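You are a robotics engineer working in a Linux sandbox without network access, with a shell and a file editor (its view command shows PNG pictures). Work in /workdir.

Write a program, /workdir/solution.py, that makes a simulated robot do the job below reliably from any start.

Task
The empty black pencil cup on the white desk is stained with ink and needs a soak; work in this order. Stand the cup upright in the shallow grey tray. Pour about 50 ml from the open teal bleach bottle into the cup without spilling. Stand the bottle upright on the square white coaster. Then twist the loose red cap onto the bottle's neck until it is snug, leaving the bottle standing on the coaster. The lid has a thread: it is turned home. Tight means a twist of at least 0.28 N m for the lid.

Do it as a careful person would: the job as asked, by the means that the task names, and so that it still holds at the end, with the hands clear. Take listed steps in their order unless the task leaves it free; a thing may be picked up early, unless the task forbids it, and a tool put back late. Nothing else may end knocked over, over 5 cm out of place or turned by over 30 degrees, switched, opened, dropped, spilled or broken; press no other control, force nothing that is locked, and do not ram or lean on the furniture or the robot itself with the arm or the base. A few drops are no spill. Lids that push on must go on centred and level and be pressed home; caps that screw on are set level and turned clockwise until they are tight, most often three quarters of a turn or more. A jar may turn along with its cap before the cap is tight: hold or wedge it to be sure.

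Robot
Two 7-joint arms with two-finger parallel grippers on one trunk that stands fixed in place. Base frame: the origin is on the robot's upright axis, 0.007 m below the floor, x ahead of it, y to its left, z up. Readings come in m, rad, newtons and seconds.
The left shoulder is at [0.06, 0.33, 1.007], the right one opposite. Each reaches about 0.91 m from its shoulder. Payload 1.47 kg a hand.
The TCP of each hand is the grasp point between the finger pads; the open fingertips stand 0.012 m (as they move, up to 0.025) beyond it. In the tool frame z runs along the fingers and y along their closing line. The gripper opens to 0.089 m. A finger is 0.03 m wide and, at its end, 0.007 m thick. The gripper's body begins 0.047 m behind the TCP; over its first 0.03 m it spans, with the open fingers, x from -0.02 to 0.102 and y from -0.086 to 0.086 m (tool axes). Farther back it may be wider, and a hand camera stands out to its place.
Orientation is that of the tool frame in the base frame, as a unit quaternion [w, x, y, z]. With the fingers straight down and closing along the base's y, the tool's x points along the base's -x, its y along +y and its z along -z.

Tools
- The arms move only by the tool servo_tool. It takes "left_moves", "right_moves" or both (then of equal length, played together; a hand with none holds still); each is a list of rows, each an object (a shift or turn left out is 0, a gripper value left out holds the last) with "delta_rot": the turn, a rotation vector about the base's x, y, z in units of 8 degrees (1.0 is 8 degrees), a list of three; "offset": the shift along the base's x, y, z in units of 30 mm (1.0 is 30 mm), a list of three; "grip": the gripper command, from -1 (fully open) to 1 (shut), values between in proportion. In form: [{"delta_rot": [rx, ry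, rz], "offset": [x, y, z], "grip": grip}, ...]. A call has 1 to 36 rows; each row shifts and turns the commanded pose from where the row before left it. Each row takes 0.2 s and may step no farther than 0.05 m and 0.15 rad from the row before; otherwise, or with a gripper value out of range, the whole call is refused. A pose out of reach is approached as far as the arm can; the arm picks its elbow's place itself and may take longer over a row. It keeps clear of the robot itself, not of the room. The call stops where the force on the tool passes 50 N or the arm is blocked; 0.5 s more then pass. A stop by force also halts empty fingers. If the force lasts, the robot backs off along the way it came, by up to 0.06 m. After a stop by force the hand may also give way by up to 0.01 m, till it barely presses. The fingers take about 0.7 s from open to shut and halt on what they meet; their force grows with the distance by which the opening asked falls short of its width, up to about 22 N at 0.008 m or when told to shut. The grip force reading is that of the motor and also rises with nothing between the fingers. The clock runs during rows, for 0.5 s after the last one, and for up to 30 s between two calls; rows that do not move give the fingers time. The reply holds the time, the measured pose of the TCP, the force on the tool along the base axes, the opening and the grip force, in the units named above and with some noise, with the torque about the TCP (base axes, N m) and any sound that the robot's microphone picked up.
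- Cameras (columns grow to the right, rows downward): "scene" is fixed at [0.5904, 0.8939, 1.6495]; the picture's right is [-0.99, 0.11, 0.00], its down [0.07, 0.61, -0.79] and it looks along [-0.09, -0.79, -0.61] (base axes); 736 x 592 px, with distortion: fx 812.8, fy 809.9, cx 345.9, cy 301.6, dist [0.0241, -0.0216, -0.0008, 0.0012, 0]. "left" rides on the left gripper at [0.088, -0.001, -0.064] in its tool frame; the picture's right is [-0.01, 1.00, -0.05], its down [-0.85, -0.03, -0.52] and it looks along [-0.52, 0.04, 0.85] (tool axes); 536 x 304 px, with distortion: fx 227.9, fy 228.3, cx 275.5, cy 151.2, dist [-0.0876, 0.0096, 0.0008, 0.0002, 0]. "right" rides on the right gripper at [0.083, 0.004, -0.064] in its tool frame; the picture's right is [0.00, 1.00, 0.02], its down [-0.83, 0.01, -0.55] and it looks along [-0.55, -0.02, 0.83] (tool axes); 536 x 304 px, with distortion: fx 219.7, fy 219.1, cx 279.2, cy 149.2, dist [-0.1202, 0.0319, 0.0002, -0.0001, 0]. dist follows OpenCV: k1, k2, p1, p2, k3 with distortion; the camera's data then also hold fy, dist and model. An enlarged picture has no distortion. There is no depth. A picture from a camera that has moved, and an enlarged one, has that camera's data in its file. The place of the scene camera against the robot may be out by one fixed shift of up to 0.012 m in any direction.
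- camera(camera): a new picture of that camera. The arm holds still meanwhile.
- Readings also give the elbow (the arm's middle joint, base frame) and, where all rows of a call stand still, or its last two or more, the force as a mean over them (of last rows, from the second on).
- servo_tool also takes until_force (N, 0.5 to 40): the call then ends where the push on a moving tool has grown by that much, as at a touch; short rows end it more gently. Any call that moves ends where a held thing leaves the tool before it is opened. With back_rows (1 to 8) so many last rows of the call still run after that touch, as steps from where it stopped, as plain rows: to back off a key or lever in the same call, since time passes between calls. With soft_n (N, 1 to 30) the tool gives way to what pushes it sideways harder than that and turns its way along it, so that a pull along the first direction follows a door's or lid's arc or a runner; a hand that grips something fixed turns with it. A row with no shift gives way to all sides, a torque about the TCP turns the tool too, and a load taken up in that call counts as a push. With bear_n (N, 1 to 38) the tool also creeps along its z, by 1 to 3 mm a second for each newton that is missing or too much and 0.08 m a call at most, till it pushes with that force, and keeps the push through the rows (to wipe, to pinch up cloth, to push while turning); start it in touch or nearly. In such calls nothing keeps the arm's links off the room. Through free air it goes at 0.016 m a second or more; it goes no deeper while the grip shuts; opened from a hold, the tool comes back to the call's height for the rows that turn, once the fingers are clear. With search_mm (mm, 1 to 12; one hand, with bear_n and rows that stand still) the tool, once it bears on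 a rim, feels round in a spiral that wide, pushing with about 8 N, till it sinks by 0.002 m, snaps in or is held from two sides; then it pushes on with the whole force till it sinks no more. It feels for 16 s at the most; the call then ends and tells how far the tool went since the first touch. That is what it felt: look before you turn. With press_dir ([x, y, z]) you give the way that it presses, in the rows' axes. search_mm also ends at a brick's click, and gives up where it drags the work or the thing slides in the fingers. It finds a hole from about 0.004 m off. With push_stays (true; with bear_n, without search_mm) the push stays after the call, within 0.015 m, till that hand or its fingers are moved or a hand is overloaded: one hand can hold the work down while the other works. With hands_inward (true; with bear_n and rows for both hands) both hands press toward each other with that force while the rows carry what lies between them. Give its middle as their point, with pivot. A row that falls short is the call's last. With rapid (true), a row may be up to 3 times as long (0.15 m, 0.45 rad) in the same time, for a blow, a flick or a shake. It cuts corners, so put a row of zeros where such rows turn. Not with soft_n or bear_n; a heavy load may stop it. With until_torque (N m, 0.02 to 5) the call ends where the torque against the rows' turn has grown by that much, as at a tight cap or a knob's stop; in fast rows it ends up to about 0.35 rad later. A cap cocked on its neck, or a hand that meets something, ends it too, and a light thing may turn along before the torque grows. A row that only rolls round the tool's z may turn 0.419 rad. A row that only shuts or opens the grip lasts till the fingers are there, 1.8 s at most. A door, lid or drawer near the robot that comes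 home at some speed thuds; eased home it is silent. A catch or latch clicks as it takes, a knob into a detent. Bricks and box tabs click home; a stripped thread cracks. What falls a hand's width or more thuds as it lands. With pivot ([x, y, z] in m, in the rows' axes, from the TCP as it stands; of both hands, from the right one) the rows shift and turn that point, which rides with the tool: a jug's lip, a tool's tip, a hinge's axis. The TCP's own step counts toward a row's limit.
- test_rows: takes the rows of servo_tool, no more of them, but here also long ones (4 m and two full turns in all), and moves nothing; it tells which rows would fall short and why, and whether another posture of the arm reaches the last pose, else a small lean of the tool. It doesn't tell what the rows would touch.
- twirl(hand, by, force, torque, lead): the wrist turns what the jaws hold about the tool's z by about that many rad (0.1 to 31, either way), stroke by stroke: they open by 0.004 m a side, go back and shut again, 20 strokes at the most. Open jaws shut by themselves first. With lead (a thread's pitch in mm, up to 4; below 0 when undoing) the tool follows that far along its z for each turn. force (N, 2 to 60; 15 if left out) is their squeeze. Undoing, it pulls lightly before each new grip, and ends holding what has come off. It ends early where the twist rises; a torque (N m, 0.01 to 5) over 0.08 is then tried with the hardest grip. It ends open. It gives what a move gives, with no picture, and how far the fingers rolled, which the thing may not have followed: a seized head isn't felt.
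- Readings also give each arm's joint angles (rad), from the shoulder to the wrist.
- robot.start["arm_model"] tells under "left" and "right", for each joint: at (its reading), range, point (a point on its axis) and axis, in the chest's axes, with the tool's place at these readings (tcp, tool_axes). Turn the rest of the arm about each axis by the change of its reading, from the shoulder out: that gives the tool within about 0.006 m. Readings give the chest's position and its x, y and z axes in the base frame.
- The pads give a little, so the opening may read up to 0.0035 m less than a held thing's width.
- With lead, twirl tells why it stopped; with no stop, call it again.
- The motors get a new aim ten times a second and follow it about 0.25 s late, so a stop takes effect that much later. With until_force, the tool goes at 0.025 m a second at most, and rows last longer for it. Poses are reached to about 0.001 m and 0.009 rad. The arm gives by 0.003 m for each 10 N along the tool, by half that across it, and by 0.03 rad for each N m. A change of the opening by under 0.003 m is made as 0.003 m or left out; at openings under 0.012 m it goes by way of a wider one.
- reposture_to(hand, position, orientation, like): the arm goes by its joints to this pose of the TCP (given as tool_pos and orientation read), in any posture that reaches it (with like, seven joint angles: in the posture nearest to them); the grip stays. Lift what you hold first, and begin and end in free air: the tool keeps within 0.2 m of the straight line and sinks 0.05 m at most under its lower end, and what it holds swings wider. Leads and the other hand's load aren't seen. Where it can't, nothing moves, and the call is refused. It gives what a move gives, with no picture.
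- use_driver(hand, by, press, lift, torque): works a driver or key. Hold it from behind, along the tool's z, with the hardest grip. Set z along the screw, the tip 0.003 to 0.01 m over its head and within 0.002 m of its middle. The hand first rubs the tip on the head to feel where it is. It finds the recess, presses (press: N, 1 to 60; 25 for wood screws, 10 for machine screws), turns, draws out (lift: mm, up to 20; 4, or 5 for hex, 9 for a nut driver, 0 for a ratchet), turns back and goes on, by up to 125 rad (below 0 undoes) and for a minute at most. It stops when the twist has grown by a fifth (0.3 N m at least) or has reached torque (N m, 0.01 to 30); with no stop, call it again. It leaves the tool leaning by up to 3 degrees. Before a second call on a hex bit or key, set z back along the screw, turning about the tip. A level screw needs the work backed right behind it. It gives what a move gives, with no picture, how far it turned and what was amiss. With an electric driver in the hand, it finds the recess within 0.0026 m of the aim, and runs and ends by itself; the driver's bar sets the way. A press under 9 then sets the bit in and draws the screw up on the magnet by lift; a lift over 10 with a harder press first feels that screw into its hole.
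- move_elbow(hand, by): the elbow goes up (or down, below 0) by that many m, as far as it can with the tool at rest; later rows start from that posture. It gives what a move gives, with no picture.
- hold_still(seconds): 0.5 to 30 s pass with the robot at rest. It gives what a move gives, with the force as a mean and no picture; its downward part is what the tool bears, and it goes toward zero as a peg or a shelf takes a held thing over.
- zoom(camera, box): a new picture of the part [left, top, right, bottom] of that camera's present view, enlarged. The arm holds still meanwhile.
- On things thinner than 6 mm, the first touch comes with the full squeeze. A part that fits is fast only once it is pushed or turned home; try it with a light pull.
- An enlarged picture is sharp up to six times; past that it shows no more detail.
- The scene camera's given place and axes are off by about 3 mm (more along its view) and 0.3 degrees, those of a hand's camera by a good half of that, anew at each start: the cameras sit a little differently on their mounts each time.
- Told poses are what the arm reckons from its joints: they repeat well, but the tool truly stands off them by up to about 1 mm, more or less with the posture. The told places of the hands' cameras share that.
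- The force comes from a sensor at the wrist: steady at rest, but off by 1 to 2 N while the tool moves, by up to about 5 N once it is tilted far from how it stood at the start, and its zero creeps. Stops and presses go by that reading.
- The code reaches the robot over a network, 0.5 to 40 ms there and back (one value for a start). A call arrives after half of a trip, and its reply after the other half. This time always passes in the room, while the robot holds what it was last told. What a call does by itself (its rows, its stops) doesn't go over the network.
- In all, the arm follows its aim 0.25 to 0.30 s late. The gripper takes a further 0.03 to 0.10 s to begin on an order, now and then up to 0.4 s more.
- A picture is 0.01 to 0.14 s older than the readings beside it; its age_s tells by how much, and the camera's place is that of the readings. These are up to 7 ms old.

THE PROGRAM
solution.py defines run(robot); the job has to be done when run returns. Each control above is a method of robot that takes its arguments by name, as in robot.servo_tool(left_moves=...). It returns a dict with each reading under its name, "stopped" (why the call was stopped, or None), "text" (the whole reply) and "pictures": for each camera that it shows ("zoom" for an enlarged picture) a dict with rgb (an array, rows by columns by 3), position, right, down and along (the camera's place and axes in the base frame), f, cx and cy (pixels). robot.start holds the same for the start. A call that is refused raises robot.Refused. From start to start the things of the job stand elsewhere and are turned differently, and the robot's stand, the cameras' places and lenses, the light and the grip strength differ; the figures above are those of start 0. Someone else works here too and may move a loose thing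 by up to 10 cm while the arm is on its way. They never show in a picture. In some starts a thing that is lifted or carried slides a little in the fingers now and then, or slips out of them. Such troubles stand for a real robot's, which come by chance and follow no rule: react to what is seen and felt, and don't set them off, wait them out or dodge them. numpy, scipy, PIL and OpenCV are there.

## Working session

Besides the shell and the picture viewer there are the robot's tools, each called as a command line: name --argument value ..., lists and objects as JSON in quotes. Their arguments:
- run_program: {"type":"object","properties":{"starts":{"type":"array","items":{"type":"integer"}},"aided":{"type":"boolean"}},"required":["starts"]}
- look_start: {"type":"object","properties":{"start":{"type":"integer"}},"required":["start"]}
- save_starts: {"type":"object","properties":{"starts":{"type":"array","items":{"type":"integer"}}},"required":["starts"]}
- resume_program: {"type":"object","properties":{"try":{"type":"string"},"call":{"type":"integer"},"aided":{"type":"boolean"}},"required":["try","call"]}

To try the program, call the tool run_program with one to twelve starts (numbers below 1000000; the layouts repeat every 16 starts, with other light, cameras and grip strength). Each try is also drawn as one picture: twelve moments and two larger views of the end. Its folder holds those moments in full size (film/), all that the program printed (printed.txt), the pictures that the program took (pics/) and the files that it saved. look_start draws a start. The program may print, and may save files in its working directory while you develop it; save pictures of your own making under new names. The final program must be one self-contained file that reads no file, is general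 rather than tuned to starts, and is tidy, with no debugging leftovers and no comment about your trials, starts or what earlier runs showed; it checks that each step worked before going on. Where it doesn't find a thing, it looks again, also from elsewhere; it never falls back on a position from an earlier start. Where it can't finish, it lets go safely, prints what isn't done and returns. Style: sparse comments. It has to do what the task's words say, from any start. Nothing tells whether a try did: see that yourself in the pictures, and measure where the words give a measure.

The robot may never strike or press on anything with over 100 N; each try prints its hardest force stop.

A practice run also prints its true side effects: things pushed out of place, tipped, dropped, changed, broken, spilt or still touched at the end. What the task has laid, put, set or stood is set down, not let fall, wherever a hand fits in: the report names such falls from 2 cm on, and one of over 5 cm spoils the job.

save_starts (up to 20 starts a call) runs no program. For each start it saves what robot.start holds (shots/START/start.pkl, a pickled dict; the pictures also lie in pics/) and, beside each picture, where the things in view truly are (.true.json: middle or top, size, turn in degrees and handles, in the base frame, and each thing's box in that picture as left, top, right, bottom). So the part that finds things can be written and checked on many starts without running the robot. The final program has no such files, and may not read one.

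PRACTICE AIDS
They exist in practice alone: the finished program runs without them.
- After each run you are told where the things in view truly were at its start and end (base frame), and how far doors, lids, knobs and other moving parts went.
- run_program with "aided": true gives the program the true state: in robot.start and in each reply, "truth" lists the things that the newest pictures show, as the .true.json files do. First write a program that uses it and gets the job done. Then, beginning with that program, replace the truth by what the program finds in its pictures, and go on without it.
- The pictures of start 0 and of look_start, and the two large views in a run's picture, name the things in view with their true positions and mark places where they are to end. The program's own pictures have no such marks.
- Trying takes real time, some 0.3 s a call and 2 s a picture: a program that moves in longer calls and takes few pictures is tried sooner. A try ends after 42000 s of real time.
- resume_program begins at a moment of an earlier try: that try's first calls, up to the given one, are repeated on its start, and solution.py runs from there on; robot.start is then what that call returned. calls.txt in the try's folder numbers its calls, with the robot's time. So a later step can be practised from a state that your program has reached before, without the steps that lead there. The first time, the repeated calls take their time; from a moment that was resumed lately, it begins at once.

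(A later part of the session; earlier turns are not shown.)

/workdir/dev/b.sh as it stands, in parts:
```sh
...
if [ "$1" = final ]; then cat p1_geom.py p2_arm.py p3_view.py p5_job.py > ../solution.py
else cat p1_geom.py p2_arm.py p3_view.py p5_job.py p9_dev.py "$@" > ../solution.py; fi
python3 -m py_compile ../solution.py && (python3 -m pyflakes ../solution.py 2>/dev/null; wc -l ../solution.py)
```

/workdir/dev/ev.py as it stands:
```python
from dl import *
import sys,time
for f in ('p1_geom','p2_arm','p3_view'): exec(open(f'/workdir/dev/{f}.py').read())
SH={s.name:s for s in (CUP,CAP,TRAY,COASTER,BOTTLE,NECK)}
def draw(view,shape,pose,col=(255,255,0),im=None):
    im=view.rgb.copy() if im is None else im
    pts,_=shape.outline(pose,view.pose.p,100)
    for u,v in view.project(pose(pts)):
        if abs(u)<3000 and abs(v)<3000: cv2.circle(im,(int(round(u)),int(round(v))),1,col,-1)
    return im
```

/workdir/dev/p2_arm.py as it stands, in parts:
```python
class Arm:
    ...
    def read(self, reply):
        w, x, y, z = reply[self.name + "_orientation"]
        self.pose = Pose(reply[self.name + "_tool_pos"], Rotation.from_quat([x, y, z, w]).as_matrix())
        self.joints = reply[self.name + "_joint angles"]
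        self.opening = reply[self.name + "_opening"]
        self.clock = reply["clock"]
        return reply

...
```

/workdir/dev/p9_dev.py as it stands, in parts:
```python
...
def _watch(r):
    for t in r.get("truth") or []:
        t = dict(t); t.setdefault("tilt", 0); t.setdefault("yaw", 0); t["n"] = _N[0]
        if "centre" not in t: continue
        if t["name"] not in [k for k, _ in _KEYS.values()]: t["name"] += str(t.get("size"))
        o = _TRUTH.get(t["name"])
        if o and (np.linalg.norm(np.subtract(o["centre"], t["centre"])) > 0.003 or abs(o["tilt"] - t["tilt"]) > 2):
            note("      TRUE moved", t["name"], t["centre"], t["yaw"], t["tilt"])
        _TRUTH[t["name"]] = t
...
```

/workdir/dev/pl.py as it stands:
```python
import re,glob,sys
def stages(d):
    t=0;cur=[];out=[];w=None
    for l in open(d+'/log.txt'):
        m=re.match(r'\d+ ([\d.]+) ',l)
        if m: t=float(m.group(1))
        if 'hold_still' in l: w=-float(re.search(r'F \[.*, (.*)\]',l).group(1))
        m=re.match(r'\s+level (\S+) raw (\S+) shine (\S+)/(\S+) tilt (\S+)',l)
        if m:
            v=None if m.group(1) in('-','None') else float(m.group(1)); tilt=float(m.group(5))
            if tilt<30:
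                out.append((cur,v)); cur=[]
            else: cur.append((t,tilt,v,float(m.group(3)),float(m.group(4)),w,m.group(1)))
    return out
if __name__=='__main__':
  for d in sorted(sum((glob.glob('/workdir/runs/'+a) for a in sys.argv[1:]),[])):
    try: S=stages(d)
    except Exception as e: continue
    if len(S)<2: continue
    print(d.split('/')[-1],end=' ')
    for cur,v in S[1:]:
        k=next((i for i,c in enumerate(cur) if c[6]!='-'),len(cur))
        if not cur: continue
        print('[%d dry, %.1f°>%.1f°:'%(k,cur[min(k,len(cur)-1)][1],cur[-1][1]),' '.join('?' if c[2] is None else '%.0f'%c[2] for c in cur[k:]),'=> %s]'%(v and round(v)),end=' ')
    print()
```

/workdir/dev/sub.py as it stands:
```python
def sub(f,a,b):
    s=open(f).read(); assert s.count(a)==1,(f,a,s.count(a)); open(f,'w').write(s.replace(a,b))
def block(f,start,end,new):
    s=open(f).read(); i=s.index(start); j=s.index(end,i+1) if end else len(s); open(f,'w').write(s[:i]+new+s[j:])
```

run_program --starts '[40,41,42,43,44,45,46,47,48,49,50,51]' --aided true

```text
start 40: the program ran to its end; ended at 342 s after 300 calls; force stops 0; side effects: none; picture: runs/037_start40/film.png
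truly, at the start (base frame, m): pencil cup middle [0.791, 0.169, 0.794], turned -77.0 degrees; stone tray middle [0.61, 0.087, 0.757], turned -85.0 degrees; bleach bottle middle [0.602, -0.095, 0.878], turned -98.0 degrees; transfer coaster middle [0.691, -0.192, 0.75], turned 11.0 degrees
truly, at the end (base frame, m): pencil cup middle [0.608, 0.09, 0.798], turned -63.0 degrees; stone tray middle [0.61, 0.087, 0.757], turned -85.0 degrees; bleach bottle middle [0.69, -0.192, 0.885], turned -15.0 degrees; transfer coaster middle [0.691, -0.192, 0.75], turned 11.0 degrees; lid middle [0.69, -0.192, 1.006], turned -26.0 degrees; cd player stop button middle [0.75, -0.043, 0.85], slid to -0.0 (shut 0.0, open 0.003); cd player skip button middle [0.742, 0.04, 0.85], slid to -0.0 (shut 0.0, open 0.003); cd player play button middle [0.74, 0.066, 0.85], slid to -0.0 (shut 0.0, open 0.003); book middle [0.7, -0.383, 0.751], turned -96.0 degrees; cd player lid middle [0.828, 0.014, 0.877], turned to -0.0 degrees (shut 0.0, open 85.0); cd player middle [0.814, 0.013, 0.803], turned -85.0 degrees; book middle [0.78, -0.384, 0.781], turned -94.0 degrees; book middle [0.769, -0.392, 0.765], turned -104.0 degrees; desk drawer middle [0.671, 0.178, 0.635], slid to 0.0 (shut 0.0, open 0.3)
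truly, parts that move: cd player stop button slides from 0 (shut) to 3 (open) mm: -0 at the start, -0 to -0 on the way, -0 at the end; cd player skip button slides from 0 (shut) to 3 (open) mm: -0 at the start, -0 to -0 on the way, -0 at the end; cd player play button slides from 0 (shut) to 3 (open) mm: -0 at the start, -0 to -0 on the way, -0 at the end; cd player lid turns from 0 (shut) to 85 (open) degrees: -0 at the start, -0 to -0 on the way, -0 at the end; desk lamp power switch turns from 0 (shut) to 50 (open) degrees: -0 at the start, -0 to -0 on the way, -0 at the end; soap dispenser pump slides from 0 (shut) to 13 (open) mm: -0 at the start, -0 to -0 on the way, -0 at the end; desk drawer slides from 0 (shut) to 300 (open) mm: 0 at the start, 0 to 0 on the way, 0 at the end; shampoo pump bottle pump slides from 0 (shut) to 13 (open) mm: -0 at the start, -0 to -0 on the way, -0 at the end
[20] Setback: the cup is no longer where it was.
[41] Setback: the left arm did not arrive (stopped in row 5 (left hand): the held thing left the tool; the commanded pose is now the measured one).
[206] Setback: the right arm did not arrive (stopped in row 6 (right hand): the held thing left the tool; the commanded pose is now the measured one).
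[300] Done: the cup holds about 48 ml.

start 41: the program ran to its end; ended at 346 s after 290 calls; force stops 0; side effects: none; picture: runs/037_start41/film.png
truly, at the start (base frame, m): pencil cup middle [0.808, 0.151, 0.798], turned -100.0 degrees; stone tray middle [0.607, 0.197, 0.76], turned -68.0 degrees; bleach bottle middle [0.602, -0.099, 0.882], turned 119.0 degrees; transfer coaster middle [0.564, -0.2, 0.754], turned 167.0 degrees
truly, at the end (base frame, m): pencil cup middle [0.608, 0.191, 0.802], turned -96.0 degrees; stone tray middle [0.607, 0.197, 0.76], turned -68.0 degrees; bleach bottle middle [0.564, -0.201, 0.889], turned 160.0 degrees; transfer coaster middle [0.565, -0.2, 0.754], turned 167.0 degrees; lid middle [0.564, -0.201, 1.01], turned -32.0 degrees; cd player stop button middle [0.73, -0.055, 0.854], slid to -0.0 (shut 0.0, open 0.003); book middle [0.659, -0.36, 0.754], turned -136.0 degrees; cd player skip button middle [0.735, 0.029, 0.854], slid to -0.0 (shut 0.0, open 0.003); cd player play button middle [0.737, 0.055, 0.854], slid to -0.0 (shut 0.0, open 0.003); book middle [0.706, -0.412, 0.768], turned -144.0 degrees; book middle [0.72, -0.413, 0.784], turned -134.0 degrees; cd player middle [0.802, -0.009, 0.807], turned -94.0 degrees; cd player lid middle [0.816, -0.01, 0.88], turned to -0.0 degrees (shut 0.0, open 85.0)
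truly, parts that move: cd player stop button slides from 0 (shut) to 3 (open) mm: -0 at the start, -0 to -0 on the way, -0 at the end; cd player skip button slides from 0 (shut) to 3 (open) mm: -0 at the start, -0 to -0 on the way, -0 at the end; cd player play button slides from 0 (shut) to 3 (open) mm: -0 at the start, -0 to -0 on the way, -0 at the end; cd player lid turns from 0 (shut) to 85 (open) degrees: -0 at the start, -0 to -0 on the way, -0 at the end; desk lamp power switch turns from 0 (shut) to 50 (open) degrees: -0 at the start, -0 to -0 on the way, -0 at the end; desk drawer slides from 0 (shut) to 300 (open) mm: 0 at the start, 0 to 0 on the way, 0 at the end; soap dispenser pump slides from 0 (shut) to 13 (open) mm: -0 at the start, -0 to -0 on the way, -0 at the end; alarm clock hour button slides from 0 (shut) to 3 (open) mm: -0 at the start, -0 to -0 on the way, -0 at the end
[217] Setback: the cup holds too little.
[290] Done: the cup holds about 49 ml.

start 42: the program ran to its end; ended at 260 s after 228 calls; force stops 0; side effects: none; picture: runs/037_start42/film.png
truly, at the start (base frame, m): pencil cup middle [0.806, 0.149, 0.805], turned -98.0 degrees; stone tray middle [0.63, 0.077, 0.767], turned -96.0 degrees; bleach bottle middle [0.618, -0.095, 0.889], turned 70.0 degrees; transfer coaster middle [0.599, -0.205, 0.761], turned -7.0 degrees
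truly, at the end (base frame, m): pencil cup middle [0.629, 0.079, 0.809], turned -97.0 degrees; stone tray middle [0.63, 0.077, 0.767], turned -96.0 degrees; bleach bottle middle [0.598, -0.203, 0.896], turned -23.0 degrees; transfer coaster middle [0.599, -0.205, 0.761], turned -7.0 degrees; lid middle [0.598, -0.203, 1.017], turned -47.0 degrees; cd player stop button middle [0.742, -0.056, 0.861], slid to -0.0 (shut 0.0, open 0.003); book middle [0.636, -0.389, 0.761], turned -75.0 degrees; book middle [0.712, -0.362, 0.791], turned -73.0 degrees; cd player skip button middle [0.748, 0.028, 0.861], slid to -0.0 (shut 0.0, open 0.003); book middle [0.704, -0.374, 0.775], turned -83.0 degrees; cd player play button middle [0.75, 0.053, 0.861], slid to -0.0 (shut 0.0, open 0.003); cd player middle [0.815, -0.011, 0.814], turned -94.0 degrees; cd player lid middle [0.828, -0.012, 0.887], turned to -0.0 degrees (shut 0.0, open 85.0)
truly, parts that move: cd player stop button slides from 0 (shut) to 3 (open) mm: -0 at the start, -0 to -0 on the way, -0 at the end; cd player skip button slides from 0 (shut) to 3 (open) mm: -0 at the start, -0 to -0 on the way, -0 at the end; cd player play button slides from 0 (shut) to 3 (open) mm: -0 at the start, -0 to -0 on the way, -0 at the end; cd player lid turns from 0 (shut) to 85 (open) degrees: -0 at the start, -0 to -0 on the way, -0 at the end; desk lamp power switch turns from 0 (shut) to 50 (open) degrees: -0 at the start, -0 to -0 on the way, -0 at the end; desk drawer slides from 0 (shut) to 300 (open) mm: 0 at the start, 0 to 0 on the way, 0 at the end; soap dispenser pump slides from 0 (shut) to 13 (open) mm: -0 at the start, -0 to -0 on the way, -0 at the end; shampoo pump bottle pump slides from 0 (shut) to 13 (open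) mm: -0 at the start, -0 to -0 on the way, -0 at the end
[228] Done: the cup holds about 47 ml.

start 43: the program ran to its end; ended at 257 s after 212 calls; force stops 0; side effects: none; picture: runs/037_start43/film.png
truly, at the start (base frame, m): pencil cup middle [0.813, 0.197, 0.793], turned -91.0 degrees; stone tray middle [0.602, 0.142, 0.755], turned -82.0 degrees; bleach bottle middle [0.597, -0.055, 0.877], turned 62.0 degrees; transfer coaster middle [0.602, -0.166, 0.749], turned -83.0 degrees
truly, at the end (base frame, m): pencil cup middle [0.603, 0.146, 0.797], turned -95.0 degrees; stone tray middle [0.602, 0.142, 0.755], turned -82.0 degrees; bleach bottle middle [0.603, -0.165, 0.884], turned -13.0 degrees; transfer coaster middle [0.602, -0.166, 0.749], turned -83.0 degrees; lid middle [0.603, -0.165, 1.005], turned -18.0 degrees; cd player stop button middle [0.746, -0.005, 0.849], slid to -0.0 (shut 0.0, open 0.003); book middle [0.642, -0.356, 0.749], turned -73.0 degrees; book middle [0.717, -0.326, 0.779], turned -71.0 degrees; book middle [0.71, -0.338, 0.763], turned -81.0 degrees; cd player skip button middle [0.747, 0.079, 0.849], slid to -0.0 (shut 0.0, open 0.003); cd player play button middle [0.747, 0.105, 0.849], slid to -0.0 (shut 0.0, open 0.003); cd player lid middle [0.829, 0.044, 0.876], turned to -0.0 degrees (shut 0.0, open 85.0); cd player middle [0.816, 0.044, 0.802], turned -90.0 degrees
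truly, parts that move: cd player stop button slides from 0 (shut) to 3 (open) mm: -0 at the start, -0 to -0 on the way, -0 at the end; cd player skip button slides from 0 (shut) to 3 (open) mm: -0 at the start, -0 to -0 on the way, -0 at the end; cd player lid turns from 0 (shut) to 85 (open) degrees: -0 at the start, -0 to -0 on the way, -0 at the end; cd player play button slides from 0 (shut) to 3 (open) mm: -0 at the start, -0 to -0 on the way, -0 at the end; desk lamp power switch turns from 0 (shut) to 50 (open) degrees: -0 at the start, -0 to -0 on the way, -0 at the end; desk drawer slides from 0 (shut) to 300 (open) mm: 0 at the start, 0 to 0 on the way, 0 at the end; soap dispenser pump slides from 0 (shut) to 13 (open) mm: -0 at the start, -0 to -0 on the way, -0 at the end; alarm clock hour button slides from 0 (shut) to 3 (open) mm: -0 at the start, -0 to -0 on the way, -0 at the end
[212] Done: the cup holds about 48 ml.

start 44: the program ran to its end; ended at 269 s after 228 calls; force stops 0; side effects: none; picture: runs/037_start44/film.png
truly, at the start (base frame, m): pencil cup middle [0.792, 0.247, 0.803], turned -87.0 degrees; stone tray middle [0.606, 0.221, 0.766], turned -86.0 degrees; bleach bottle middle [0.648, -0.008, 0.887], turned 112.0 degrees; transfer coaster middle [0.601, -0.135, 0.759], turned -88.0 degrees
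truly, at the end (base frame, m): pencil cup middle [0.608, 0.222, 0.807], turned -83.0 degrees; stone tray middle [0.606, 0.221, 0.766], turned -86.0 degrees; bleach bottle middle [0.601, -0.134, 0.894], turned 161.0 degrees; transfer coaster middle [0.601, -0.135, 0.759], turned -88.0 degrees; lid middle [0.601, -0.134, 1.015], turned -39.0 degrees; book middle [0.634, -0.3, 0.76], turned -87.0 degrees; cd player stop button middle [0.744, 0.037, 0.859], slid to -0.0 (shut 0.0, open 0.003); book middle [0.713, -0.289, 0.79], turned -85.0 degrees; book middle [0.704, -0.299, 0.774], turned -95.0 degrees; cd player skip button middle [0.743, 0.121, 0.859], slid to -0.0 (shut 0.0, open 0.003); cd player play button middle [0.742, 0.147, 0.859], slid to -0.0 (shut 0.0, open 0.003); cd player middle [0.812, 0.087, 0.812], turned -89.0 degrees; cd player lid middle [0.825, 0.088, 0.886], turned to -0.0 degrees (shut 0.0, open 85.0)
truly, parts that move: cd player stop button slides from 0 (shut) to 3 (open) mm: -0 at the start, -0 to -0 on the way, -0 at the end; cd player skip button slides from 0 (shut) to 3 (open) mm: -0 at the start, -0 to -0 on the way, -0 at the end; cd player lid turns from 0 (shut) to 85 (open) degrees: -0 at the start, -0 to -0 on the way, -0 at the end; cd player play button slides from 0 (shut) to 3 (open) mm: -0 at the start, -0 to -0 on the way, -0 at the end; desk lamp power switch turns from 0 (shut) to 50 (open) degrees: -0 at the start, -0 to -0 on the way, -0 at the end; desk drawer slides from 0 (shut) to 300 (open) mm: 0 at the start, 0 to 0 on the way, 0 at the end; soap dispenser pump slides from 0 (shut) to 13 (open) mm: -0 at the start, -0 to -0 on the way, -0 at the end; shampoo pump bottle pump slides from 0 (shut) to 13 (open) mm: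 -0 at the start, -0 to -0 on the way, -0 at the end
[228] Done: the cup holds about 54 ml.

start 45: the program ran to its end; ended at 264 s after 216 calls; force stops 0; side effects: none; picture: runs/037_start45/film.png
truly, at the start (base frame, m): pencil cup middle [0.807, 0.194, 0.796], turned -103.0 degrees; stone tray middle [0.627, 0.136, 0.758], turned -87.0 degrees; bleach bottle middle [0.645, -0.054, 0.88], turned 72.0 degrees; transfer coaster middle [0.667, -0.168, 0.752], turned 108.0 degrees
truly, at the end (base frame, m): pencil cup middle [0.628, 0.139, 0.8], turned -108.0 degrees; stone tray middle [0.627, 0.136, 0.758], turned -87.0 degrees; bleach bottle middle [0.667, -0.169, 0.887], turned -15.0 degrees; transfer coaster middle [0.668, -0.167, 0.752], turned 108.0 degrees; lid middle [0.667, -0.169, 1.008], turned -40.0 degrees; cd player stop button middle [0.746, -0.013, 0.852], slid to -0.0 (shut 0.0, open 0.003); book middle [0.639, -0.35, 0.752], turned -75.0 degrees; book middle [0.715, -0.322, 0.782], turned -73.0 degrees; book middle [0.708, -0.334, 0.766], turned -83.0 degrees; cd player skip button middle [0.748, 0.071, 0.852], slid to -0.0 (shut 0.0, open 0.003); cd player play button middle [0.749, 0.097, 0.852], slid to -0.0 (shut 0.0, open 0.003); cd player lid middle [0.83, 0.035, 0.879], turned to -0.0 degrees (shut 0.0, open 85.0); cd player middle [0.816, 0.035, 0.805], turned -91.0 degrees
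truly, parts that move: cd player stop button slides from 0 (shut) to 3 (open) mm: -0 at the start, -0 to -0 on the way, -0 at the end; cd player skip button slides from 0 (shut) to 3 (open) mm: -0 at the start, -0 to -0 on the way, -0 at the end; cd player lid turns from 0 (shut) to 85 (open) degrees: -0 at the start, -0 to -0 on the way, -0 at the end; cd player play button slides from 0 (shut) to 3 (open) mm: -0 at the start, -0 to -0 on the way, -0 at the end; desk lamp power switch turns from 0 (shut) to 50 (open) degrees: -0 at the start, -0 to -0 on the way, -0 at the end; desk drawer slides from 0 (shut) to 300 (open) mm: 0 at the start, 0 to 0 on the way, 0 at the end; soap dispenser pump slides from 0 (shut) to 13 (open) mm: -0 at the start, -0 to -0 on the way, -0 at the end; alarm clock hour button slides from 0 (shut) to 3 (open) mm: -0 at the start, -0 to -0 on the way, -0 at the end
[216] Done: the cup holds about 50 ml.

start 46: the program ran to its end; ended at 240 s after 207 calls; force stops 0; side effects: none; picture: runs/037_start46/film.png
truly, at the start (base frame, m): pencil cup middle [0.767, 0.159, 0.799], turned -77.0 degrees; stone tray middle [0.606, 0.061, 0.762], turned -84.0 degrees; bleach bottle middle [0.615, -0.103, 0.883], turned -159.0 degrees; transfer coaster middle [0.641, -0.2, 0.755], turned -76.0 degrees
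truly, at the end (base frame, m): pencil cup middle [0.609, 0.063, 0.803], turned -76.0 degrees; stone tray middle [0.606, 0.061, 0.762], turned -84.0 degrees; bleach bottle middle [0.642, -0.202, 0.89], turned 160.0 degrees; transfer coaster middle [0.642, -0.2, 0.755], turned -76.0 degrees; lid middle [0.642, -0.202, 1.011], turned 4.0 degrees; cd player stop button middle [0.739, -0.045, 0.855], slid to -0.0 (shut 0.0, open 0.003); cd player skip button middle [0.733, 0.039, 0.855], slid to -0.0 (shut 0.0, open 0.003); book middle [0.668, -0.382, 0.756], turned -73.0 degrees; book middle [0.743, -0.351, 0.786], turned -71.0 degrees; cd player play button middle [0.731, 0.065, 0.855], slid to -0.0 (shut 0.0, open 0.003); book middle [0.736, -0.363, 0.77], turned -81.0 degrees; cd player lid middle [0.818, 0.011, 0.882], turned to -0.0 degrees (shut 0.0, open 85.0); cd player middle [0.804, 0.01, 0.808], turned -86.0 degrees
truly, parts that move: cd player stop button slides from 0 (shut) to 3 (open) mm: -0 at the start, -0 to -0 on the way, -0 at the end; cd player skip button slides from 0 (shut) to 3 (open) mm: -0 at the start, -0 to -0 on the way, -0 at the end; cd player play button slides from 0 (shut) to 3 (open) mm: -0 at the start, -0 to -0 on the way, -0 at the end; cd player lid turns from 0 (shut) to 85 (open) degrees: -0 at the start, -0 to -0 on the way, -0 at the end; desk lamp power switch turns from 0 (shut) to 50 (open) degrees: -0 at the start, -0 to -0 on the way, -0 at the end; soap dispenser pump slides from 0 (shut) to 13 (open) mm: -0 at the start, -0 to -0 on the way, -0 at the end; desk drawer slides from 0 (shut) to 300 (open) mm: 0 at the start, 0 to 0 on the way, 0 at the end; shampoo pump bottle pump slides from 0 (shut) to 13 (open) mm: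 -0 at the start, -0 to -0 on the way, -0 at the end
[207] Done: the cup holds about 51 ml.

start 47: the program ran to its end; ended at 246 s after 205 calls; force stops 0; side effects: none; picture: runs/037_start47/film.png
truly, at the start (base frame, m): pencil cup middle [0.801, 0.122, 0.789], turned -113.0 degrees; stone tray middle [0.613, 0.069, 0.752], turned -94.0 degrees; bleach bottle middle [0.537, -0.109, 0.873], turned -110.0 degrees; transfer coaster middle [0.533, -0.224, 0.745], turned -98.0 degrees
truly, at the end (base frame, m): pencil cup middle [0.61, 0.061, 0.793], turned -116.0 degrees; stone tray middle [0.613, 0.069, 0.752], turned -94.0 degrees; bleach bottle middle [0.534, -0.225, 0.88], turned 153.0 degrees; transfer coaster middle [0.534, -0.224, 0.745], turned -98.0 degrees; lid middle [0.534, -0.225, 1.001], turned -54.0 degrees; book middle [0.561, -0.397, 0.746], turned -94.0 degrees; cd player stop button middle [0.712, -0.077, 0.845], slid to -0.0 (shut 0.0, open 0.003); book middle [0.642, -0.396, 0.776], turned -92.0 degrees; book middle [0.631, -0.405, 0.76], turned -102.0 degrees; cd player skip button middle [0.722, 0.007, 0.845], slid to -0.0 (shut 0.0, open 0.003); cd player play button middle [0.725, 0.032, 0.845], slid to -0.0 (shut 0.0, open 0.003); cd player middle [0.786, -0.035, 0.798], turned -96.0 degrees; cd player lid middle [0.8, -0.036, 0.872], turned to -0.0 degrees (shut 0.0, open 85.0)
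truly, parts that move: cd player stop button slides from 0 (shut) to 3 (open) mm: -0 at the start, -0 to -0 on the way, -0 at the end; cd player skip button slides from 0 (shut) to 3 (open) mm: -0 at the start, -0 to -0 on the way, -0 at the end; cd player lid turns from 0 (shut) to 85 (open) degrees: -0 at the start, -0 to -0 on the way, -0 at the end; cd player play button slides from 0 (shut) to 3 (open) mm: -0 at the start, -0 to -0 on the way, -0 at the end; desk lamp power switch turns from 0 (shut) to 50 (open) degrees: -0 at the start, -0 to -0 on the way, -0 at the end; desk drawer slides from 0 (shut) to 300 (open) mm: 0 at the start, 0 to 0 on the way, 0 at the end; soap dispenser pump slides from 0 (shut) to 13 (open) mm: -0 at the start, -0 to -0 on the way, -0 at the end; alarm clock alarm switch turns from 0 (shut) to 50 (open) degrees: 0 at the start, 0 to 0 on the way, 0 at the end
[205] Done: the cup holds about 50 ml.

start 48: the program ran to its end; ended at 247 s after 227 calls; force stops 0; side effects: none; picture: runs/037_start48/film.png
truly, at the start (base frame, m): pencil cup middle [0.822, 0.175, 0.804], turned -99.0 degrees; stone tray middle [0.621, 0.104, 0.767], turned -94.0 degrees; bleach bottle middle [0.615, -0.082, 0.888], turned -21.0 degrees; transfer coaster middle [0.593, -0.177, 0.76], turned -103.0 degrees
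truly, at the end (base frame, m): pencil cup middle [0.623, 0.104, 0.808], turned -97.0 degrees; stone tray middle [0.621, 0.104, 0.767], turned -94.0 degrees; bleach bottle middle [0.594, -0.179, 0.895], turned -19.0 degrees; transfer coaster middle [0.593, -0.178, 0.76], turned -103.0 degrees; lid middle [0.594, -0.179, 1.016], turned -24.0 degrees; cd player stop button middle [0.74, -0.03, 0.86], slid to -0.0 (shut 0.0, open 0.003); book middle [0.622, -0.371, 0.761], turned -104.0 degrees; cd player skip button middle [0.747, 0.053, 0.86], slid to -0.0 (shut 0.0, open 0.003); cd player play button middle [0.749, 0.079, 0.86], slid to -0.0 (shut 0.0, open 0.003); book middle [0.702, -0.383, 0.791], turned -102.0 degrees; book middle [0.689, -0.39, 0.775], turned -112.0 degrees; cd player middle [0.813, 0.014, 0.813], turned -95.0 degrees; cd player lid middle [0.826, 0.013, 0.887], turned to -0.0 degrees (shut 0.0, open 85.0)
truly, parts that move: cd player stop button slides from 0 (shut) to 3 (open) mm: -0 at the start, -0 to -0 on the way, -0 at the end; cd player skip button slides from 0 (shut) to 3 (open) mm: -0 at the start, -0 to -0 on the way, -0 at the end; cd player lid turns from 0 (shut) to 85 (open) degrees: -0 at the start, -0 to -0 on the way, -0 at the end; cd player play button slides from 0 (shut) to 3 (open) mm: -0 at the start, -0 to -0 on the way, -0 at the end; desk lamp power switch turns from 0 (shut) to 50 (open) degrees: -0 at the start, -0 to -0 on the way, -0 at the end; desk drawer slides from 0 (shut) to 300 (open) mm: 0 at the start, 0 to 0 on the way, 0 at the end; soap dispenser pump slides from 0 (shut) to 13 (open) mm: -0 at the start, -0 to -0 on the way, -0 at the end; alarm clock hour button slides from 0 (shut) to 3 (open) mm: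 -0 at the start, -0 to -0 on the way, -0 at the end
[227] Done: the cup holds about 53 ml.

start 49: the program ran to its end; ended at 225 s after 198 calls; force stops 0; side effects: none; picture: runs/037_start49/film.png
truly, at the start (base frame, m): pencil cup middle [0.769, 0.247, 0.793], turned -76.0 degrees; stone tray middle [0.589, 0.226, 0.755], turned 101.0 degrees; bleach bottle middle [0.614, 0.011, 0.877], turned 174.0 degrees; transfer coaster middle [0.619, -0.14, 0.749], turned -67.0 degrees
truly, at the end (base frame, m): pencil cup middle [0.587, 0.223, 0.797], turned -80.0 degrees; stone tray middle [0.589, 0.226, 0.755], turned 101.0 degrees; bleach bottle middle [0.62, -0.14, 0.884], turned 165.0 degrees; transfer coaster middle [0.619, -0.14, 0.749], turned -67.0 degrees; lid middle [0.62, -0.14, 1.005], turned 91.0 degrees; cd player stop button middle [0.732, 0.033, 0.849], slid to -0.0 (shut 0.0, open 0.003); book middle [0.648, -0.311, 0.749], turned -83.0 degrees; book middle [0.727, -0.294, 0.779], turned -81.0 degrees; cd player skip button middle [0.724, 0.117, 0.849], slid to -0.0 (shut 0.0, open 0.003); book middle [0.718, -0.305, 0.763], turned -91.0 degrees; cd player play button middle [0.722, 0.142, 0.849], slid to -0.0 (shut 0.0, open 0.003); cd player middle [0.796, 0.089, 0.802], turned -85.0 degrees; cd player lid middle [0.81, 0.09, 0.875], turned to -0.0 degrees (shut 0.0, open 85.0)
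truly, parts that move: cd player stop button slides from 0 (shut) to 3 (open) mm: -0 at the start, -0 to -0 on the way, -0 at the end; cd player skip button slides from 0 (shut) to 3 (open) mm: -0 at the start, -0 to -0 on the way, -0 at the end; cd player lid turns from 0 (shut) to 85 (open) degrees: -0 at the start, -0 to -0 on the way, -0 at the end; cd player play button slides from 0 (shut) to 3 (open) mm: -0 at the start, -0 to -0 on the way, -0 at the end; desk lamp power switch turns from 0 (shut) to 50 (open) degrees: -0 at the start, -0 to -0 on the way, -0 at the end; desk drawer slides from 0 (shut) to 300 (open) mm: 0 at the start, 0 to 0 on the way, 0 at the end; soap dispenser pump slides from 0 (shut) to 13 (open) mm: -0 at the start, -0 to -0 on the way, -0 at the end; shampoo pump bottle pump slides from 0 (shut) to 13 (open) mm: -0 at the start, -0 to -0 on the way, -0 at the end
[198] Done: the cup holds about 48 ml.

start 50: the program ran to its end; ended at 274 s after 235 calls; force stops 0; side effects: none; picture: runs/037_start50/film.png
truly, at the start (base frame, m): pencil cup middle [0.825, 0.223, 0.807], turned -89.0 degrees; stone tray middle [0.634, 0.158, 0.77], turned -90.0 degrees; bleach bottle middle [0.602, -0.031, 0.891], turned -66.0 degrees; transfer coaster middle [0.677, -0.144, 0.763], turned 90.0 degrees
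truly, at the end (base frame, m): pencil cup middle [0.634, 0.16, 0.811], turned -85.0 degrees; stone tray middle [0.634, 0.158, 0.77], turned -90.0 degrees; bleach bottle middle [0.676, -0.145, 0.898], turned -13.0 degrees; transfer coaster middle [0.677, -0.144, 0.763], turned 90.0 degrees; lid middle [0.676, -0.145, 1.019], turned 25.0 degrees; cd player stop button middle [0.766, 0.019, 0.863], slid to -0.0 (shut 0.0, open 0.003); book middle [0.675, -0.335, 0.764], turned -84.0 degrees; book middle [0.754, -0.32, 0.794], turned -82.0 degrees; cd player skip button middle [0.765, 0.103, 0.863], slid to -0.0 (shut 0.0, open 0.003); book middle [0.745, -0.331, 0.778], turned -92.0 degrees; cd player play button middle [0.765, 0.129, 0.863], slid to -0.0 (shut 0.0, open 0.003); cd player lid middle [0.848, 0.07, 0.89], turned to -0.0 degrees (shut 0.0, open 85.0); cd player middle [0.835, 0.07, 0.816], turned -89.0 degrees
truly, parts that move: cd player stop button slides from 0 (shut) to 3 (open) mm: -0 at the start, -0 to -0 on the way, -0 at the end; cd player skip button slides from 0 (shut) to 3 (open) mm: -0 at the start, -0 to -0 on the way, -0 at the end; cd player play button slides from 0 (shut) to 3 (open) mm: -0 at the start, -0 to -0 on the way, -0 at the end; cd player lid turns from 0 (shut) to 85 (open) degrees: -0 at the start, -0 to -0 on the way, -0 at the end; desk lamp power switch turns from 0 (shut) to 50 (open) degrees: -0 at the start, -0 to -0 on the way, -0 at the end; desk drawer slides from 0 (shut) to 300 (open) mm: 0 at the start, 0 to 0 on the way, 0 at the end; soap dispenser pump slides from 0 (shut) to 13 (open) mm: -0 at the start, -0 to -0 on the way, -0 at the end; shampoo pump bottle pump slides from 0 (shut) to 13 (open) mm: -0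 at the start, -0 to -0 on the way, -0 at the end
[235] Done: the cup holds about 48 ml.

start 51: the program ran to its end; ended at 318 s after 275 calls; force stops 0; side effects: none; picture: runs/037_start51/film.png
truly, at the start (base frame, m): pencil cup middle [0.82, 0.164, 0.791], turned -84.0 degrees; stone tray middle [0.648, 0.145, 0.753], turned -85.0 degrees; bleach bottle middle [0.605, -0.073, 0.874], turned -142.0 degrees; transfer coaster middle [0.656, -0.195, 0.746], turned 163.0 degrees
truly, at the end (base frame, m): pencil cup middle [0.651, 0.145, 0.795], turned -85.0 degrees; stone tray middle [0.648, 0.145, 0.753], turned -85.0 degrees; bleach bottle middle [0.66, -0.195, 0.881], turned 164.0 degrees; transfer coaster middle [0.657, -0.195, 0.746], turned 163.0 degrees; lid middle [0.729, -0.374, 0.797], turned -85.0 degrees; book middle [0.73, -0.379, 0.777], turned -81.0 degrees; book middle [0.72, -0.389, 0.761], turned -91.0 degrees; book middle [0.651, -0.395, 0.747], turned -83.0 degrees; alarm clock hour button middle [0.772, -0.576, 0.801], slid to -0.0 (shut 0.0, open 0.003); cd player stop button middle [0.757, -0.038, 0.846], slid to -0.0 (shut 0.0, open 0.003); alarm clock alarm switch middle [0.814, -0.587, 0.812], turned to 0.0 degrees (shut 0.0, open 50.0); alarm clock minute button middle [0.768, -0.608, 0.801], slid to -0.0 (shut 0.0, open 0.003); music cd middle [0.634, -0.615, 0.76], turned -90.0 degrees; cd stand middle [0.634, -0.615, 0.753], turned 180.0 degrees; spiral notebook middle [0.688, -0.352, 0.62], turned -93.0 degrees; cd player skip button middle [0.763, 0.046, 0.846], slid to -0.0 (shut 0.0, open 0.003)
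truly, parts that move: cd player stop button slides from 0 (shut) to 3 (open) mm: -0 at the start, -0 to -0 on the way, -0 at the end; cd player skip button slides from 0 (shut) to 3 (open) mm: -0 at the start, -0 to -0 on the way, -0 at the end; cd player play button slides from 0 (shut) to 3 (open) mm: -0 at the start, -0 to -0 on the way, -0 at the end; cd player lid turns from 0 (shut) to 85 (open) degrees: -0 at the start, -0 to -0 on the way, -0 at the end; desk lamp power switch turns from 0 (shut) to 50 (open) degrees: -0 at the start, -0 to -0 on the way, -0 at the end; desk drawer slides from 0 (shut) to 300 (open) mm: 0 at the start, 0 to 0 on the way, 0 at the end; soap dispenser pump slides from 0 (shut) to 13 (open) mm: -0 at the start, -0 to -0 on the way, -0 at the end; shampoo pump bottle pump slides from 0 (shut) to 13 (open) mm: -0 at the start, -0 to -0 on the way, -0 at the end
[222] Setback: the cap did not go onto the neck.
[233] Setback: the cap did not go onto the neck.
[244] Setback: the cap did not go onto the neck.
[255] Setback: the cap did not go onto the neck.
[266] Setback: the cap did not go onto the neck.
[275] Not done: twist the cap tight; leave the bottle standing on the coaster.
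```

```bash
cd /workdir/dev; cat > lg.sh <<'E'
#!/bin/sh
# lg.sh RUN from to
d=$(ls -d ../runs/$1 ../runs/*_start$1 2>/dev/null | tail -1)
awk -v a=$2 -v b=$3 '$1 ~ /^[0-9]+$/ {p=($1>=a && $1<=b)} p' $d/log.txt | sed 's/  */ /g' | cut -c1-${W:-170}
E
chmod +x lg.sh; ./lg.sh 51 203 234 | grep -v coaster; python3 pl.py '037*'
```

```text
 TRUE moved spiral notebook[0.22, 0.28, 0.011] [0.688, -0.352, 0.62] -93.0 0
 TRUE moved spiral notebook[0.22, 0.28, 0.011] [0.685, -0.348, 0.609] -93.0 0
 TRUE moved spiral notebook[0.22, 0.28, 0.011] [0.688, -0.352, 0.62] -93.0 0
 TRUE moved spiral notebook[0.22, 0.28, 0.011] [0.685, -0.348, 0.609] -93.0 0
205 202.5 left=1 [0.6569, -0.1958, 0.8971] open 0.0677 F [0.3, 0.1, -2.5] stand_bottle
 TRUE moved bleach bottle [0.657, -0.196, 0.895] 163.0 0
 TRUE moved spiral notebook[0.22, 0.28, 0.011] [0.688, -0.352, 0.62] -93.0 0
 TRUE moved spiral notebook[0.22, 0.28, 0.011] [0.685, -0.348, 0.609] -93.0 0
206 204.5 left=13 until_force=3.5 [0.6583, -0.1963, 0.8837] open 0.0677 F [0.6, 0.0, 0.0] STOP stopped in row 7 (left hand): the force on the tool changed by as much as w
 TRUE moved bleach bottle [0.658, -0.196, 0.882] 163.0 0
 TRUE moved spiral notebook[0.22, 0.28, 0.011] [0.688, -0.352, 0.62] -93.0 0
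 TRUE moved spiral notebook[0.22, 0.28, 0.011] [0.685, -0.348, 0.609] -93.0 0
207 205.4 left=1 [0.6584, -0.1963, 0.8838] open 0.088 F [0.47, 0.09, 0.17] stand_bottle
 TRUE moved spiral notebook[0.22, 0.28, 0.011] [0.688, -0.352, 0.62] -93.0 0
 TRUE moved spiral notebook[0.22, 0.28, 0.011] [0.685, -0.348, 0.609] -93.0 0
 TRUE moved spiral notebook[0.22, 0.28, 0.011] [0.688, -0.352, 0.62] -93.0 0
 TRUE moved spiral notebook[0.22, 0.28, 0.011] [0.685, -0.348, 0.609] -93.0 0
 TRUE moved spiral notebook[0.22, 0.28, 0.011] [0.688, -0.352, 0.62] -93.0 0
 TRUE moved spiral notebook[0.22, 0.28, 0.011] [0.685, -0.348, 0.609] -93.0 0
 TRUE moved spiral notebook[0.22, 0.28, 0.011] [0.688, -0.352, 0.62] -93.0 0
 TRUE moved spiral notebook[0.22, 0.28, 0.011] [0.685, -0.348, 0.609] -93.0 0
 TRUE moved spiral notebook[0.22, 0.28, 0.011] [0.688, -0.352, 0.62] -93.0 0
 TRUE moved spiral notebook[0.22, 0.28, 0.011] [0.685, -0.348, 0.609] -93.0 0
212 zoom right stand_bottle>find>look
 TRUE moved spiral notebook[0.22, 0.28, 0.011] [0.688, -0.352, 0.62] -93.0 0
 TRUE moved spiral notebook[0.22, 0.28, 0.011] [0.685, -0.348, 0.609] -93.0 0
 fit#234 bottle share 0.64 [ 0.6598 -0.1932 0.7496] yaw -20 tilt 0.0 d [2.2 3.6 0.3] ERR [1.8 2.8 0.1] yaw -3 tilt 0.0/0
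213 208.5 left=1 [0.658, -0.1962, 0.8837] open 0.0677 F [0.27, 0.16, 0.09] close_bottle
 TRUE moved spiral notebook[0.22, 0.28, 0.011] [0.688, -0.352, 0.62] -93.0 0
 TRUE moved spiral notebook[0.22, 0.28, 0.011] [0.685, -0.348, 0.609] -93.0 0
214 210.1 right=5 [0.5943, -0.2084, 1.0755] open 0.0353 F [-0.2, 0.0, -0.1] close_bottle>seat_cap
 TRUE moved lid [0.602, -0.207, 1.057] -93.0 0
 TRUE moved spiral notebook[0.22, 0.28, 0.011] [0.688, -0.352, 0.62] -93.0 0
 TRUE moved spiral notebook[0.22, 0.28, 0.011] [0.685, -0.348, 0.609] -93.0 0
215 zoom right close_bottle>seat_cap>confirm>look
 TRUE moved spiral notebook[0.22, 0.28, 0.011] [0.688, -0.352, 0.62] -93.0 0
 TRUE moved spiral notebook[0.22, 0.28, 0.011] [0.685, -0.348, 0.609] -93.0 0
 fit#237 bottle share 0.88 [ 0.6604 -0.1983 0.7506] yaw -15 tilt 0.0 d [ 0.6 -5.1 1.3] ERR [ 2.4 -2.3 0.1] yaw 2 tilt 0.0/0
216 zoom right close_bottle>seat_cap>check_load
 TRUE moved spiral notebook[0.22, 0.28, 0.011] [0.688, -0.352, 0.62] -93.0 0
 TRUE moved spiral notebook[0.22, 0.28, 0.011] [0.685, -0.348, 0.609] -93.0 0
 fit#240 cap share 0.83 [ 0.6042 -0.2072 1.0493] yaw -11 tilt 0.5 d [ 2.7 -0.3 6. ] ERR [ 2.3 -1.2 6.3] yaw 0 tilt 0.5/0
217 211.6 right=4 [0.6506, -0.1991, 1.0604] open 0.0353 F [-0.3, 0.4, -0.1] close_bottle>seat_cap
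 TRUE moved lid [0.659, -0.198, 1.042] -93.0 1
 TRUE moved spiral notebook[0.22, 0.28, 0.011] [0.688, -0.352, 0.62] -93.0 0
 TRUE moved spiral notebook[0.22, 0.28, 0.011] [0.685, -0.348, 0.609] -93.0 0
218 zoom right close_bottle>seat_cap>check_load
 TRUE moved spiral notebook[0.22, 0.28, 0.011] [0.688, -0.352, 0.62] -93.0 0
 TRUE moved spiral notebook[0.22, 0.28, 0.011] [0.685, -0.348, 0.609] -93.0 0
 fit#243 cap share 0.90 [ 0.6611 -0.1985 1.0347] yaw -11 tilt 0.9 d [ 0.1 -0.6 0.3] ERR [ 1.8 -0.5 6.7] yaw 0 tilt 0.9/1
219 212.4 right=1 [0.6494, -0.1987, 1.0478] open 0.0353 F [-0.2, 0.5, 0.0] close_bottle>seat_cap
 TRUE moved lid [0.657, -0.198, 1.029] -93.0 1
 TRUE moved spiral notebook[0.22, 0.28, 0.011] [0.688, -0.352, 0.62] -93.0 0
 TRUE moved spiral notebook[0.22, 0.28, 0.011] [0.685, -0.348, 0.609] -93.0 0
220 213.6 right=15 until_force=4 [0.6501, -0.1984, 1.0455] open 0.0353 F [-0.5, 0.4, 0.5] STOP stopped in row 4 (right hand): the force on the tool changed by as much as 
 TRUE moved spiral notebook[0.22, 0.28, 0.011] [0.688, -0.352, 0.62] -93.0 0
 TRUE moved spiral notebook[0.22, 0.28, 0.011] [0.685, -0.348, 0.609] -93.0 0
221 232.1 right=3 bear_n=6 search_mm=6 press_dir=[0, 0, -1] [0.6547, -0.1955, 1.0243] open 0.0353 F [-0.67, 0.31, 5.29] close_bottle>seat_cap
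 extra {'the right tool went since the first touch': [0.0051, 0.0025, 0.0002]}
 TRUE moved bleach bottle [0.661, -0.195, 0.882] 164.0 1
 TRUE moved lid [0.662, -0.195, 1.006] -94.0 1
 TRUE moved spiral notebook[0.22, 0.28, 0.011] [0.688, -0.352, 0.62] -93.0 0
 TRUE moved spiral notebook[0.22, 0.28, 0.011] [0.685, -0.348, 0.609] -93.0 0
222 233.7 right=5 [0.6507, -0.1982, 1.0633] open 0.0353 F [-0.2, 0.1, -0.4] close_bottle>seat_cap
 TRUE moved bleach bottle [0.658, -0.197, 0.882] 164.0 1
 TRUE moved lid [0.659, -0.197, 1.045] -93.0 1
 TRUE moved spiral notebook[0.22, 0.28, 0.011] [0.688, -0.352, 0.62] -93.0 0
 TRUE moved spiral notebook[0.22, 0.28, 0.011] [0.685, -0.348, 0.609] -93.0 0
PRINT Setback: the cap did not go onto the neck.
223 234.7 hold_still seconds=0.5 [0.658, -0.1961, 0.8833] open 0.0677 F [0.08, -0.39, -0.87] recover
 TRUE moved spiral notebook[0.22, 0.28, 0.011] [0.688, -0.352, 0.62] -93.0 0
 TRUE moved spiral notebook[0.22, 0.28, 0.011] [0.685, -0.348, 0.609] -93.0 0
224 235.7 hold_still seconds=0.5 [0.658, -0.1962, 0.8833] open 0.0677 F [0.16, -0.32, -1.32] recover
 TRUE moved spiral notebook[0.22, 0.28, 0.011] [0.688, -0.352, 0.62] -93.0 0
 TRUE moved spiral notebook[0.22, 0.28, 0.011] [0.685, -0.348, 0.609] -93.0 0
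225 236.8 right=2 [0.5917, -0.2118, 1.0687] open 0.0353 F [-0.5, 0.5, 0.1] close_bottle>seat_cap
 TRUE moved lid [0.599, -0.21, 1.05] -93.0 0
 TRUE moved spiral notebook[0.22, 0.28, 0.011] [0.688, -0.352, 0.62] -93.0 0
 TRUE moved spiral notebook[0.22, 0.28, 0.011] [0.685, -0.348, 0.609] -93.0 0
226 zoom right close_bottle>seat_cap>confirm>look
 TRUE moved spiral notebook[0.22, 0.28, 0.011] [0.688, -0.352, 0.62] -93.0 0
 TRUE moved spiral notebook[0.22, 0.28, 0.011] [0.685, -0.348, 0.609] -93.0 0
 fit#246 bottle share 0.85 [ 0.6608 -0.1984 0.7508] yaw -14 tilt 0.0 d [ 0.3 -0.2 1.5] ERR [ 2.8 -2.4 0.3] yaw 2 tilt 0.0/1
227 zoom right close_bottle>seat_cap>check_load
 TRUE moved spiral notebook[0.22, 0.28, 0.011] [0.688, -0.352, 0.62] -93.0 0
 TRUE moved spiral notebook[0.22, 0.28, 0.011] [0.685, -0.348, 0.609] -93.0 0
 fit#249 cap share 0.87 [ 0.6016 -0.2113 1.0427] yaw -11 tilt 2.0 d [ 0.3 0.1 -0.2] ERR [ 3.1 -1.2 6.7] yaw 0 tilt 2.0/0
228 238.4 right=5 [0.6509, -0.1984, 1.0604] open 0.0353 F [-0.2, 0.3, -0.1] close_bottle>seat_cap
 TRUE moved lid [0.659, -0.197, 1.042] -93.0 1
 TRUE moved spiral notebook[0.22, 0.28, 0.011] [0.688, -0.352, 0.62] -93.0 0
 TRUE moved spiral notebook[0.22, 0.28, 0.011] [0.685, -0.348, 0.609] -93.0 0
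229 zoom right close_bottle>seat_cap>check_load
 TRUE moved spiral notebook[0.22, 0.28, 0.011] [0.688, -0.352, 0.62] -93.0 0
 TRUE moved spiral notebook[0.22, 0.28, 0.011] [0.685, -0.348, 0.609] -93.0 0
 fit#252 cap share 0.89 [ 0.662 -0.1978 1.0346] yaw -11 tilt 0.9 d [0.6 0.1 0.7] ERR [ 2.8 -0.8 6.6] yaw -0 tilt 0.9/1
230 239.4 right=1 [0.6495, -0.1996, 1.048] open 0.0353 F [-0.4, 0.4, -0.3] close_bottle>seat_cap
 TRUE moved lid [0.657, -0.198, 1.029] -94.0 0
 TRUE moved spiral notebook[0.22, 0.28, 0.011] [0.688, -0.352, 0.62] -93.0 0
 TRUE moved spiral notebook[0.22, 0.28, 0.011] [0.685, -0.348, 0.609] -93.0 0
231 240.7 right=15 until_force=4 [0.6498, -0.1992, 1.0456] open 0.0353 F [-0.4, 0.4, 0.0] STOP stopped in row 4 (right hand): the force on the tool changed by as much as 
 TRUE moved spiral notebook[0.22, 0.28, 0.011] [0.688, -0.352, 0.62] -93.0 0
 TRUE moved spiral notebook[0.22, 0.28, 0.011] [0.685, -0.348, 0.609] -93.0 0
232 246.1 right=3 bear_n=6 search_mm=6 press_dir=[0, 0, -1] [0.6519, -0.1981, 1.0241] open 0.0353 F [-0.77, 0.1, 3.51] STOP stopped in row 3 (right hand): it sank and bea
 extra {'the right tool went since the first touch': [0.0016, 0.0005, -0.0215]}
 TRUE moved lid [0.66, -0.197, 1.006] -93.0 0
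 TRUE moved spiral notebook[0.22, 0.28, 0.011] [0.688, -0.352, 0.62] -93.0 0
 TRUE moved spiral notebook[0.22, 0.28, 0.011] [0.685, -0.348, 0.609] -93.0 0
233 247.7 right=5 [0.6496, -0.1993, 1.0687] open 0.0353 F [-0.2, 0.2, -0.4] close_bottle>seat_cap
 TRUE moved lid [0.657, -0.198, 1.05] -93.0 0
 TRUE moved spiral notebook[0.22, 0.28, 0.011] [0.688, -0.352, 0.62] -93.0 0
 TRUE moved spiral notebook[0.22, 0.28, 0.011] [0.685, -0.348, 0.609] -93.0 0
PRINT Setback: the cap did not go onto the neck.
234 248.7 hold_still seconds=0.5 [0.6584, -0.1962, 0.8829] open 0.0677 F [-0.24, -0.09, -0.59] recover
 TRUE moved spiral notebook[0.22, 0.28, 0.011] [0.688, -0.352, 0.62] -93.0 0
 TRUE moved spiral notebook[0.22, 0.28, 0.011] [0.685, -0.348, 0.609] -93.0 0
037_start40 [11 dry, 91.0°>91.0°: 10 26 33 => 28] [0 dry, 91.1°>92.2°: 25 33 38 37 39 45 => 48] 
037_start41 [16 dry, 91.8°>91.8°: 10 ? 13 ? 10 => 23] [0 dry, 91.4°>91.4°: 21 16 23 25 => 27] [0 dry, 91.1°>91.4°: 33 33 28 31 => 29] [0 dry, 91.5°>91.5°: 27 47 => 40] [0 dry, 91.7°>91.7°: 46 => 45] [0 dry, 91.4°>91.4°: 48 => 49] 
037_start42 [8 dry, 90.9°>90.9°: 11 20 10 24 34 => 31] [0 dry, 90.7°>90.7°: 26 31 => 35] [0 dry, 90.6°>91.4°: 41 42 44 45 47 => 48] 
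037_start43 [9 dry, 91.4°>91.8°: 13 16 19 16 32 => 38] [0 dry, 91.6°>91.6°: 45 => 43] [0 dry, 91.4°>92.1°: 45 45 45 48 => 48] 
037_start44 [11 dry, 92.3°>92.5°: ? 10 10 21 => 26] [0 dry, 92.0°>92.3°: 22 26 21 => 34] [0 dry, 91.9°>93.4°: 35 37 39 43 44 45 => 54] 
037_start45 [11 dry, 91.8°>91.8°: 10 19 30 => 23] [0 dry, 92.0°>92.3°: 20 30 29 38 45 => 45] [0 dry, 92.3°>92.3°: 48 => 50] 
037_start46 [10 dry, 91.8°>91.8°: 14 ? 17 27 22 => 35] [0 dry, 91.8°>92.6°: 36 41 39 44 48 => 51] 
037_start47 [10 dry, 92.8°>93.0°: 10 14 12 25 27 38 => 40] [0 dry, 93.0°>93.6°: 41 47 => 50] 
037_start48 [10 dry, 92.7°>92.8°: 10 10 32 => 24] [0 dry, 92.4°>93.1°: 27 25 32 26 35 => 34] [0 dry, 92.3°>93.7°: 34 36 39 38 45 => 53] 
037_start49 [9 dry, 92.1°>92.3°: 10 16 ? 12 22 13 26 => 32] [0 dry, 92.3°>92.7°: 31 33 38 41 44 => 48] 
037_start50 [20 dry, 92.9°>93.6°: 10 20 20 34 => 32] [0 dry, 93.2°>93.6°: 34 38 41 43 48 => 48] 
037_start51 [11 dry, 91.9°>91.9°: 12 ? 21 17 10 => 21] [0 dry, 91.6°>91.6°: 17 15 24 => 27] [0 dry, 91.6°>92.8°: 28 29 34 35 37 43 => 47] 
```

```bash
cd /workdir/dev; sed -i 's#| sed .s/  \*/ /g.#| grep -v "spiral notebook" &#' lg.sh; cat lg.sh | tail -1; python3 - <<'E'
from sub import *
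s=open('p9_dev.py').read()
if 'notebook' not in s: sub('p9_dev.py','if "centre" not in t: continue','if "centre" not in t or "notebook" in t["name"]: continue')
E
python3 rp.py 3 0.9 037_start51:216 f240 f243 && echo ok; cat ed.py
```

```text
awk -v a=$2 -v b=$3 '$1 ~ /^[0-9]+$/ {p=($1>=a && $1<=b)} p' $d/log.txt | grep -v "spiral notebook" | sed 's/  */ /g' | cut -c1-${W:-170}
ok
"""ed.py cols scale RUN:n ... : refit and draw found edges (green ok, red weak, blue off); yellow = truth outline"""
from rp import *
H={'BOTTLE':.263,'CUP':.095,'CAP':.028,'TRAY':.02,'COASTER':.007,'RIM':.095}
ims=[];lab=[]
for a in sys.argv[3:]:
    r,n=a.split(':'); f=[f for f in fits(r) if f['n']==int(n)][0]; sh=globals()[f['shape']]; V=View(pic(r,f['n']))
    p,s=max((fit([V],sh,Pose(*f['guess']),f['freedom'],k) for k in (.012,.005)),key=lambda e:e[1])
    im=V.rgb.copy(); pts,e,o,st=find_edges(V,sh.colour(V.tones(),V.scale(p(sh.middle))),sh,p,.004); q=V.project(p(pts))
    miss=np.sum((q-e)*o,1)
    for u,v,k,m in zip(q,e,st,miss):
        cv2.circle(im,tuple(int(x+.5) for x in u),1,(255,0,0) if k<.5 else (0,255,0) if abs(m)<1.5*max(sh.tolerance,.8/V.scale(p(sh.middle))) else (255,255,0),-1)
    ims.append(im); lab.append('%s %.2f'%(a,s))
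sheet(ims,int(sys.argv[1]),float(sys.argv[2]),labels=lab)
```

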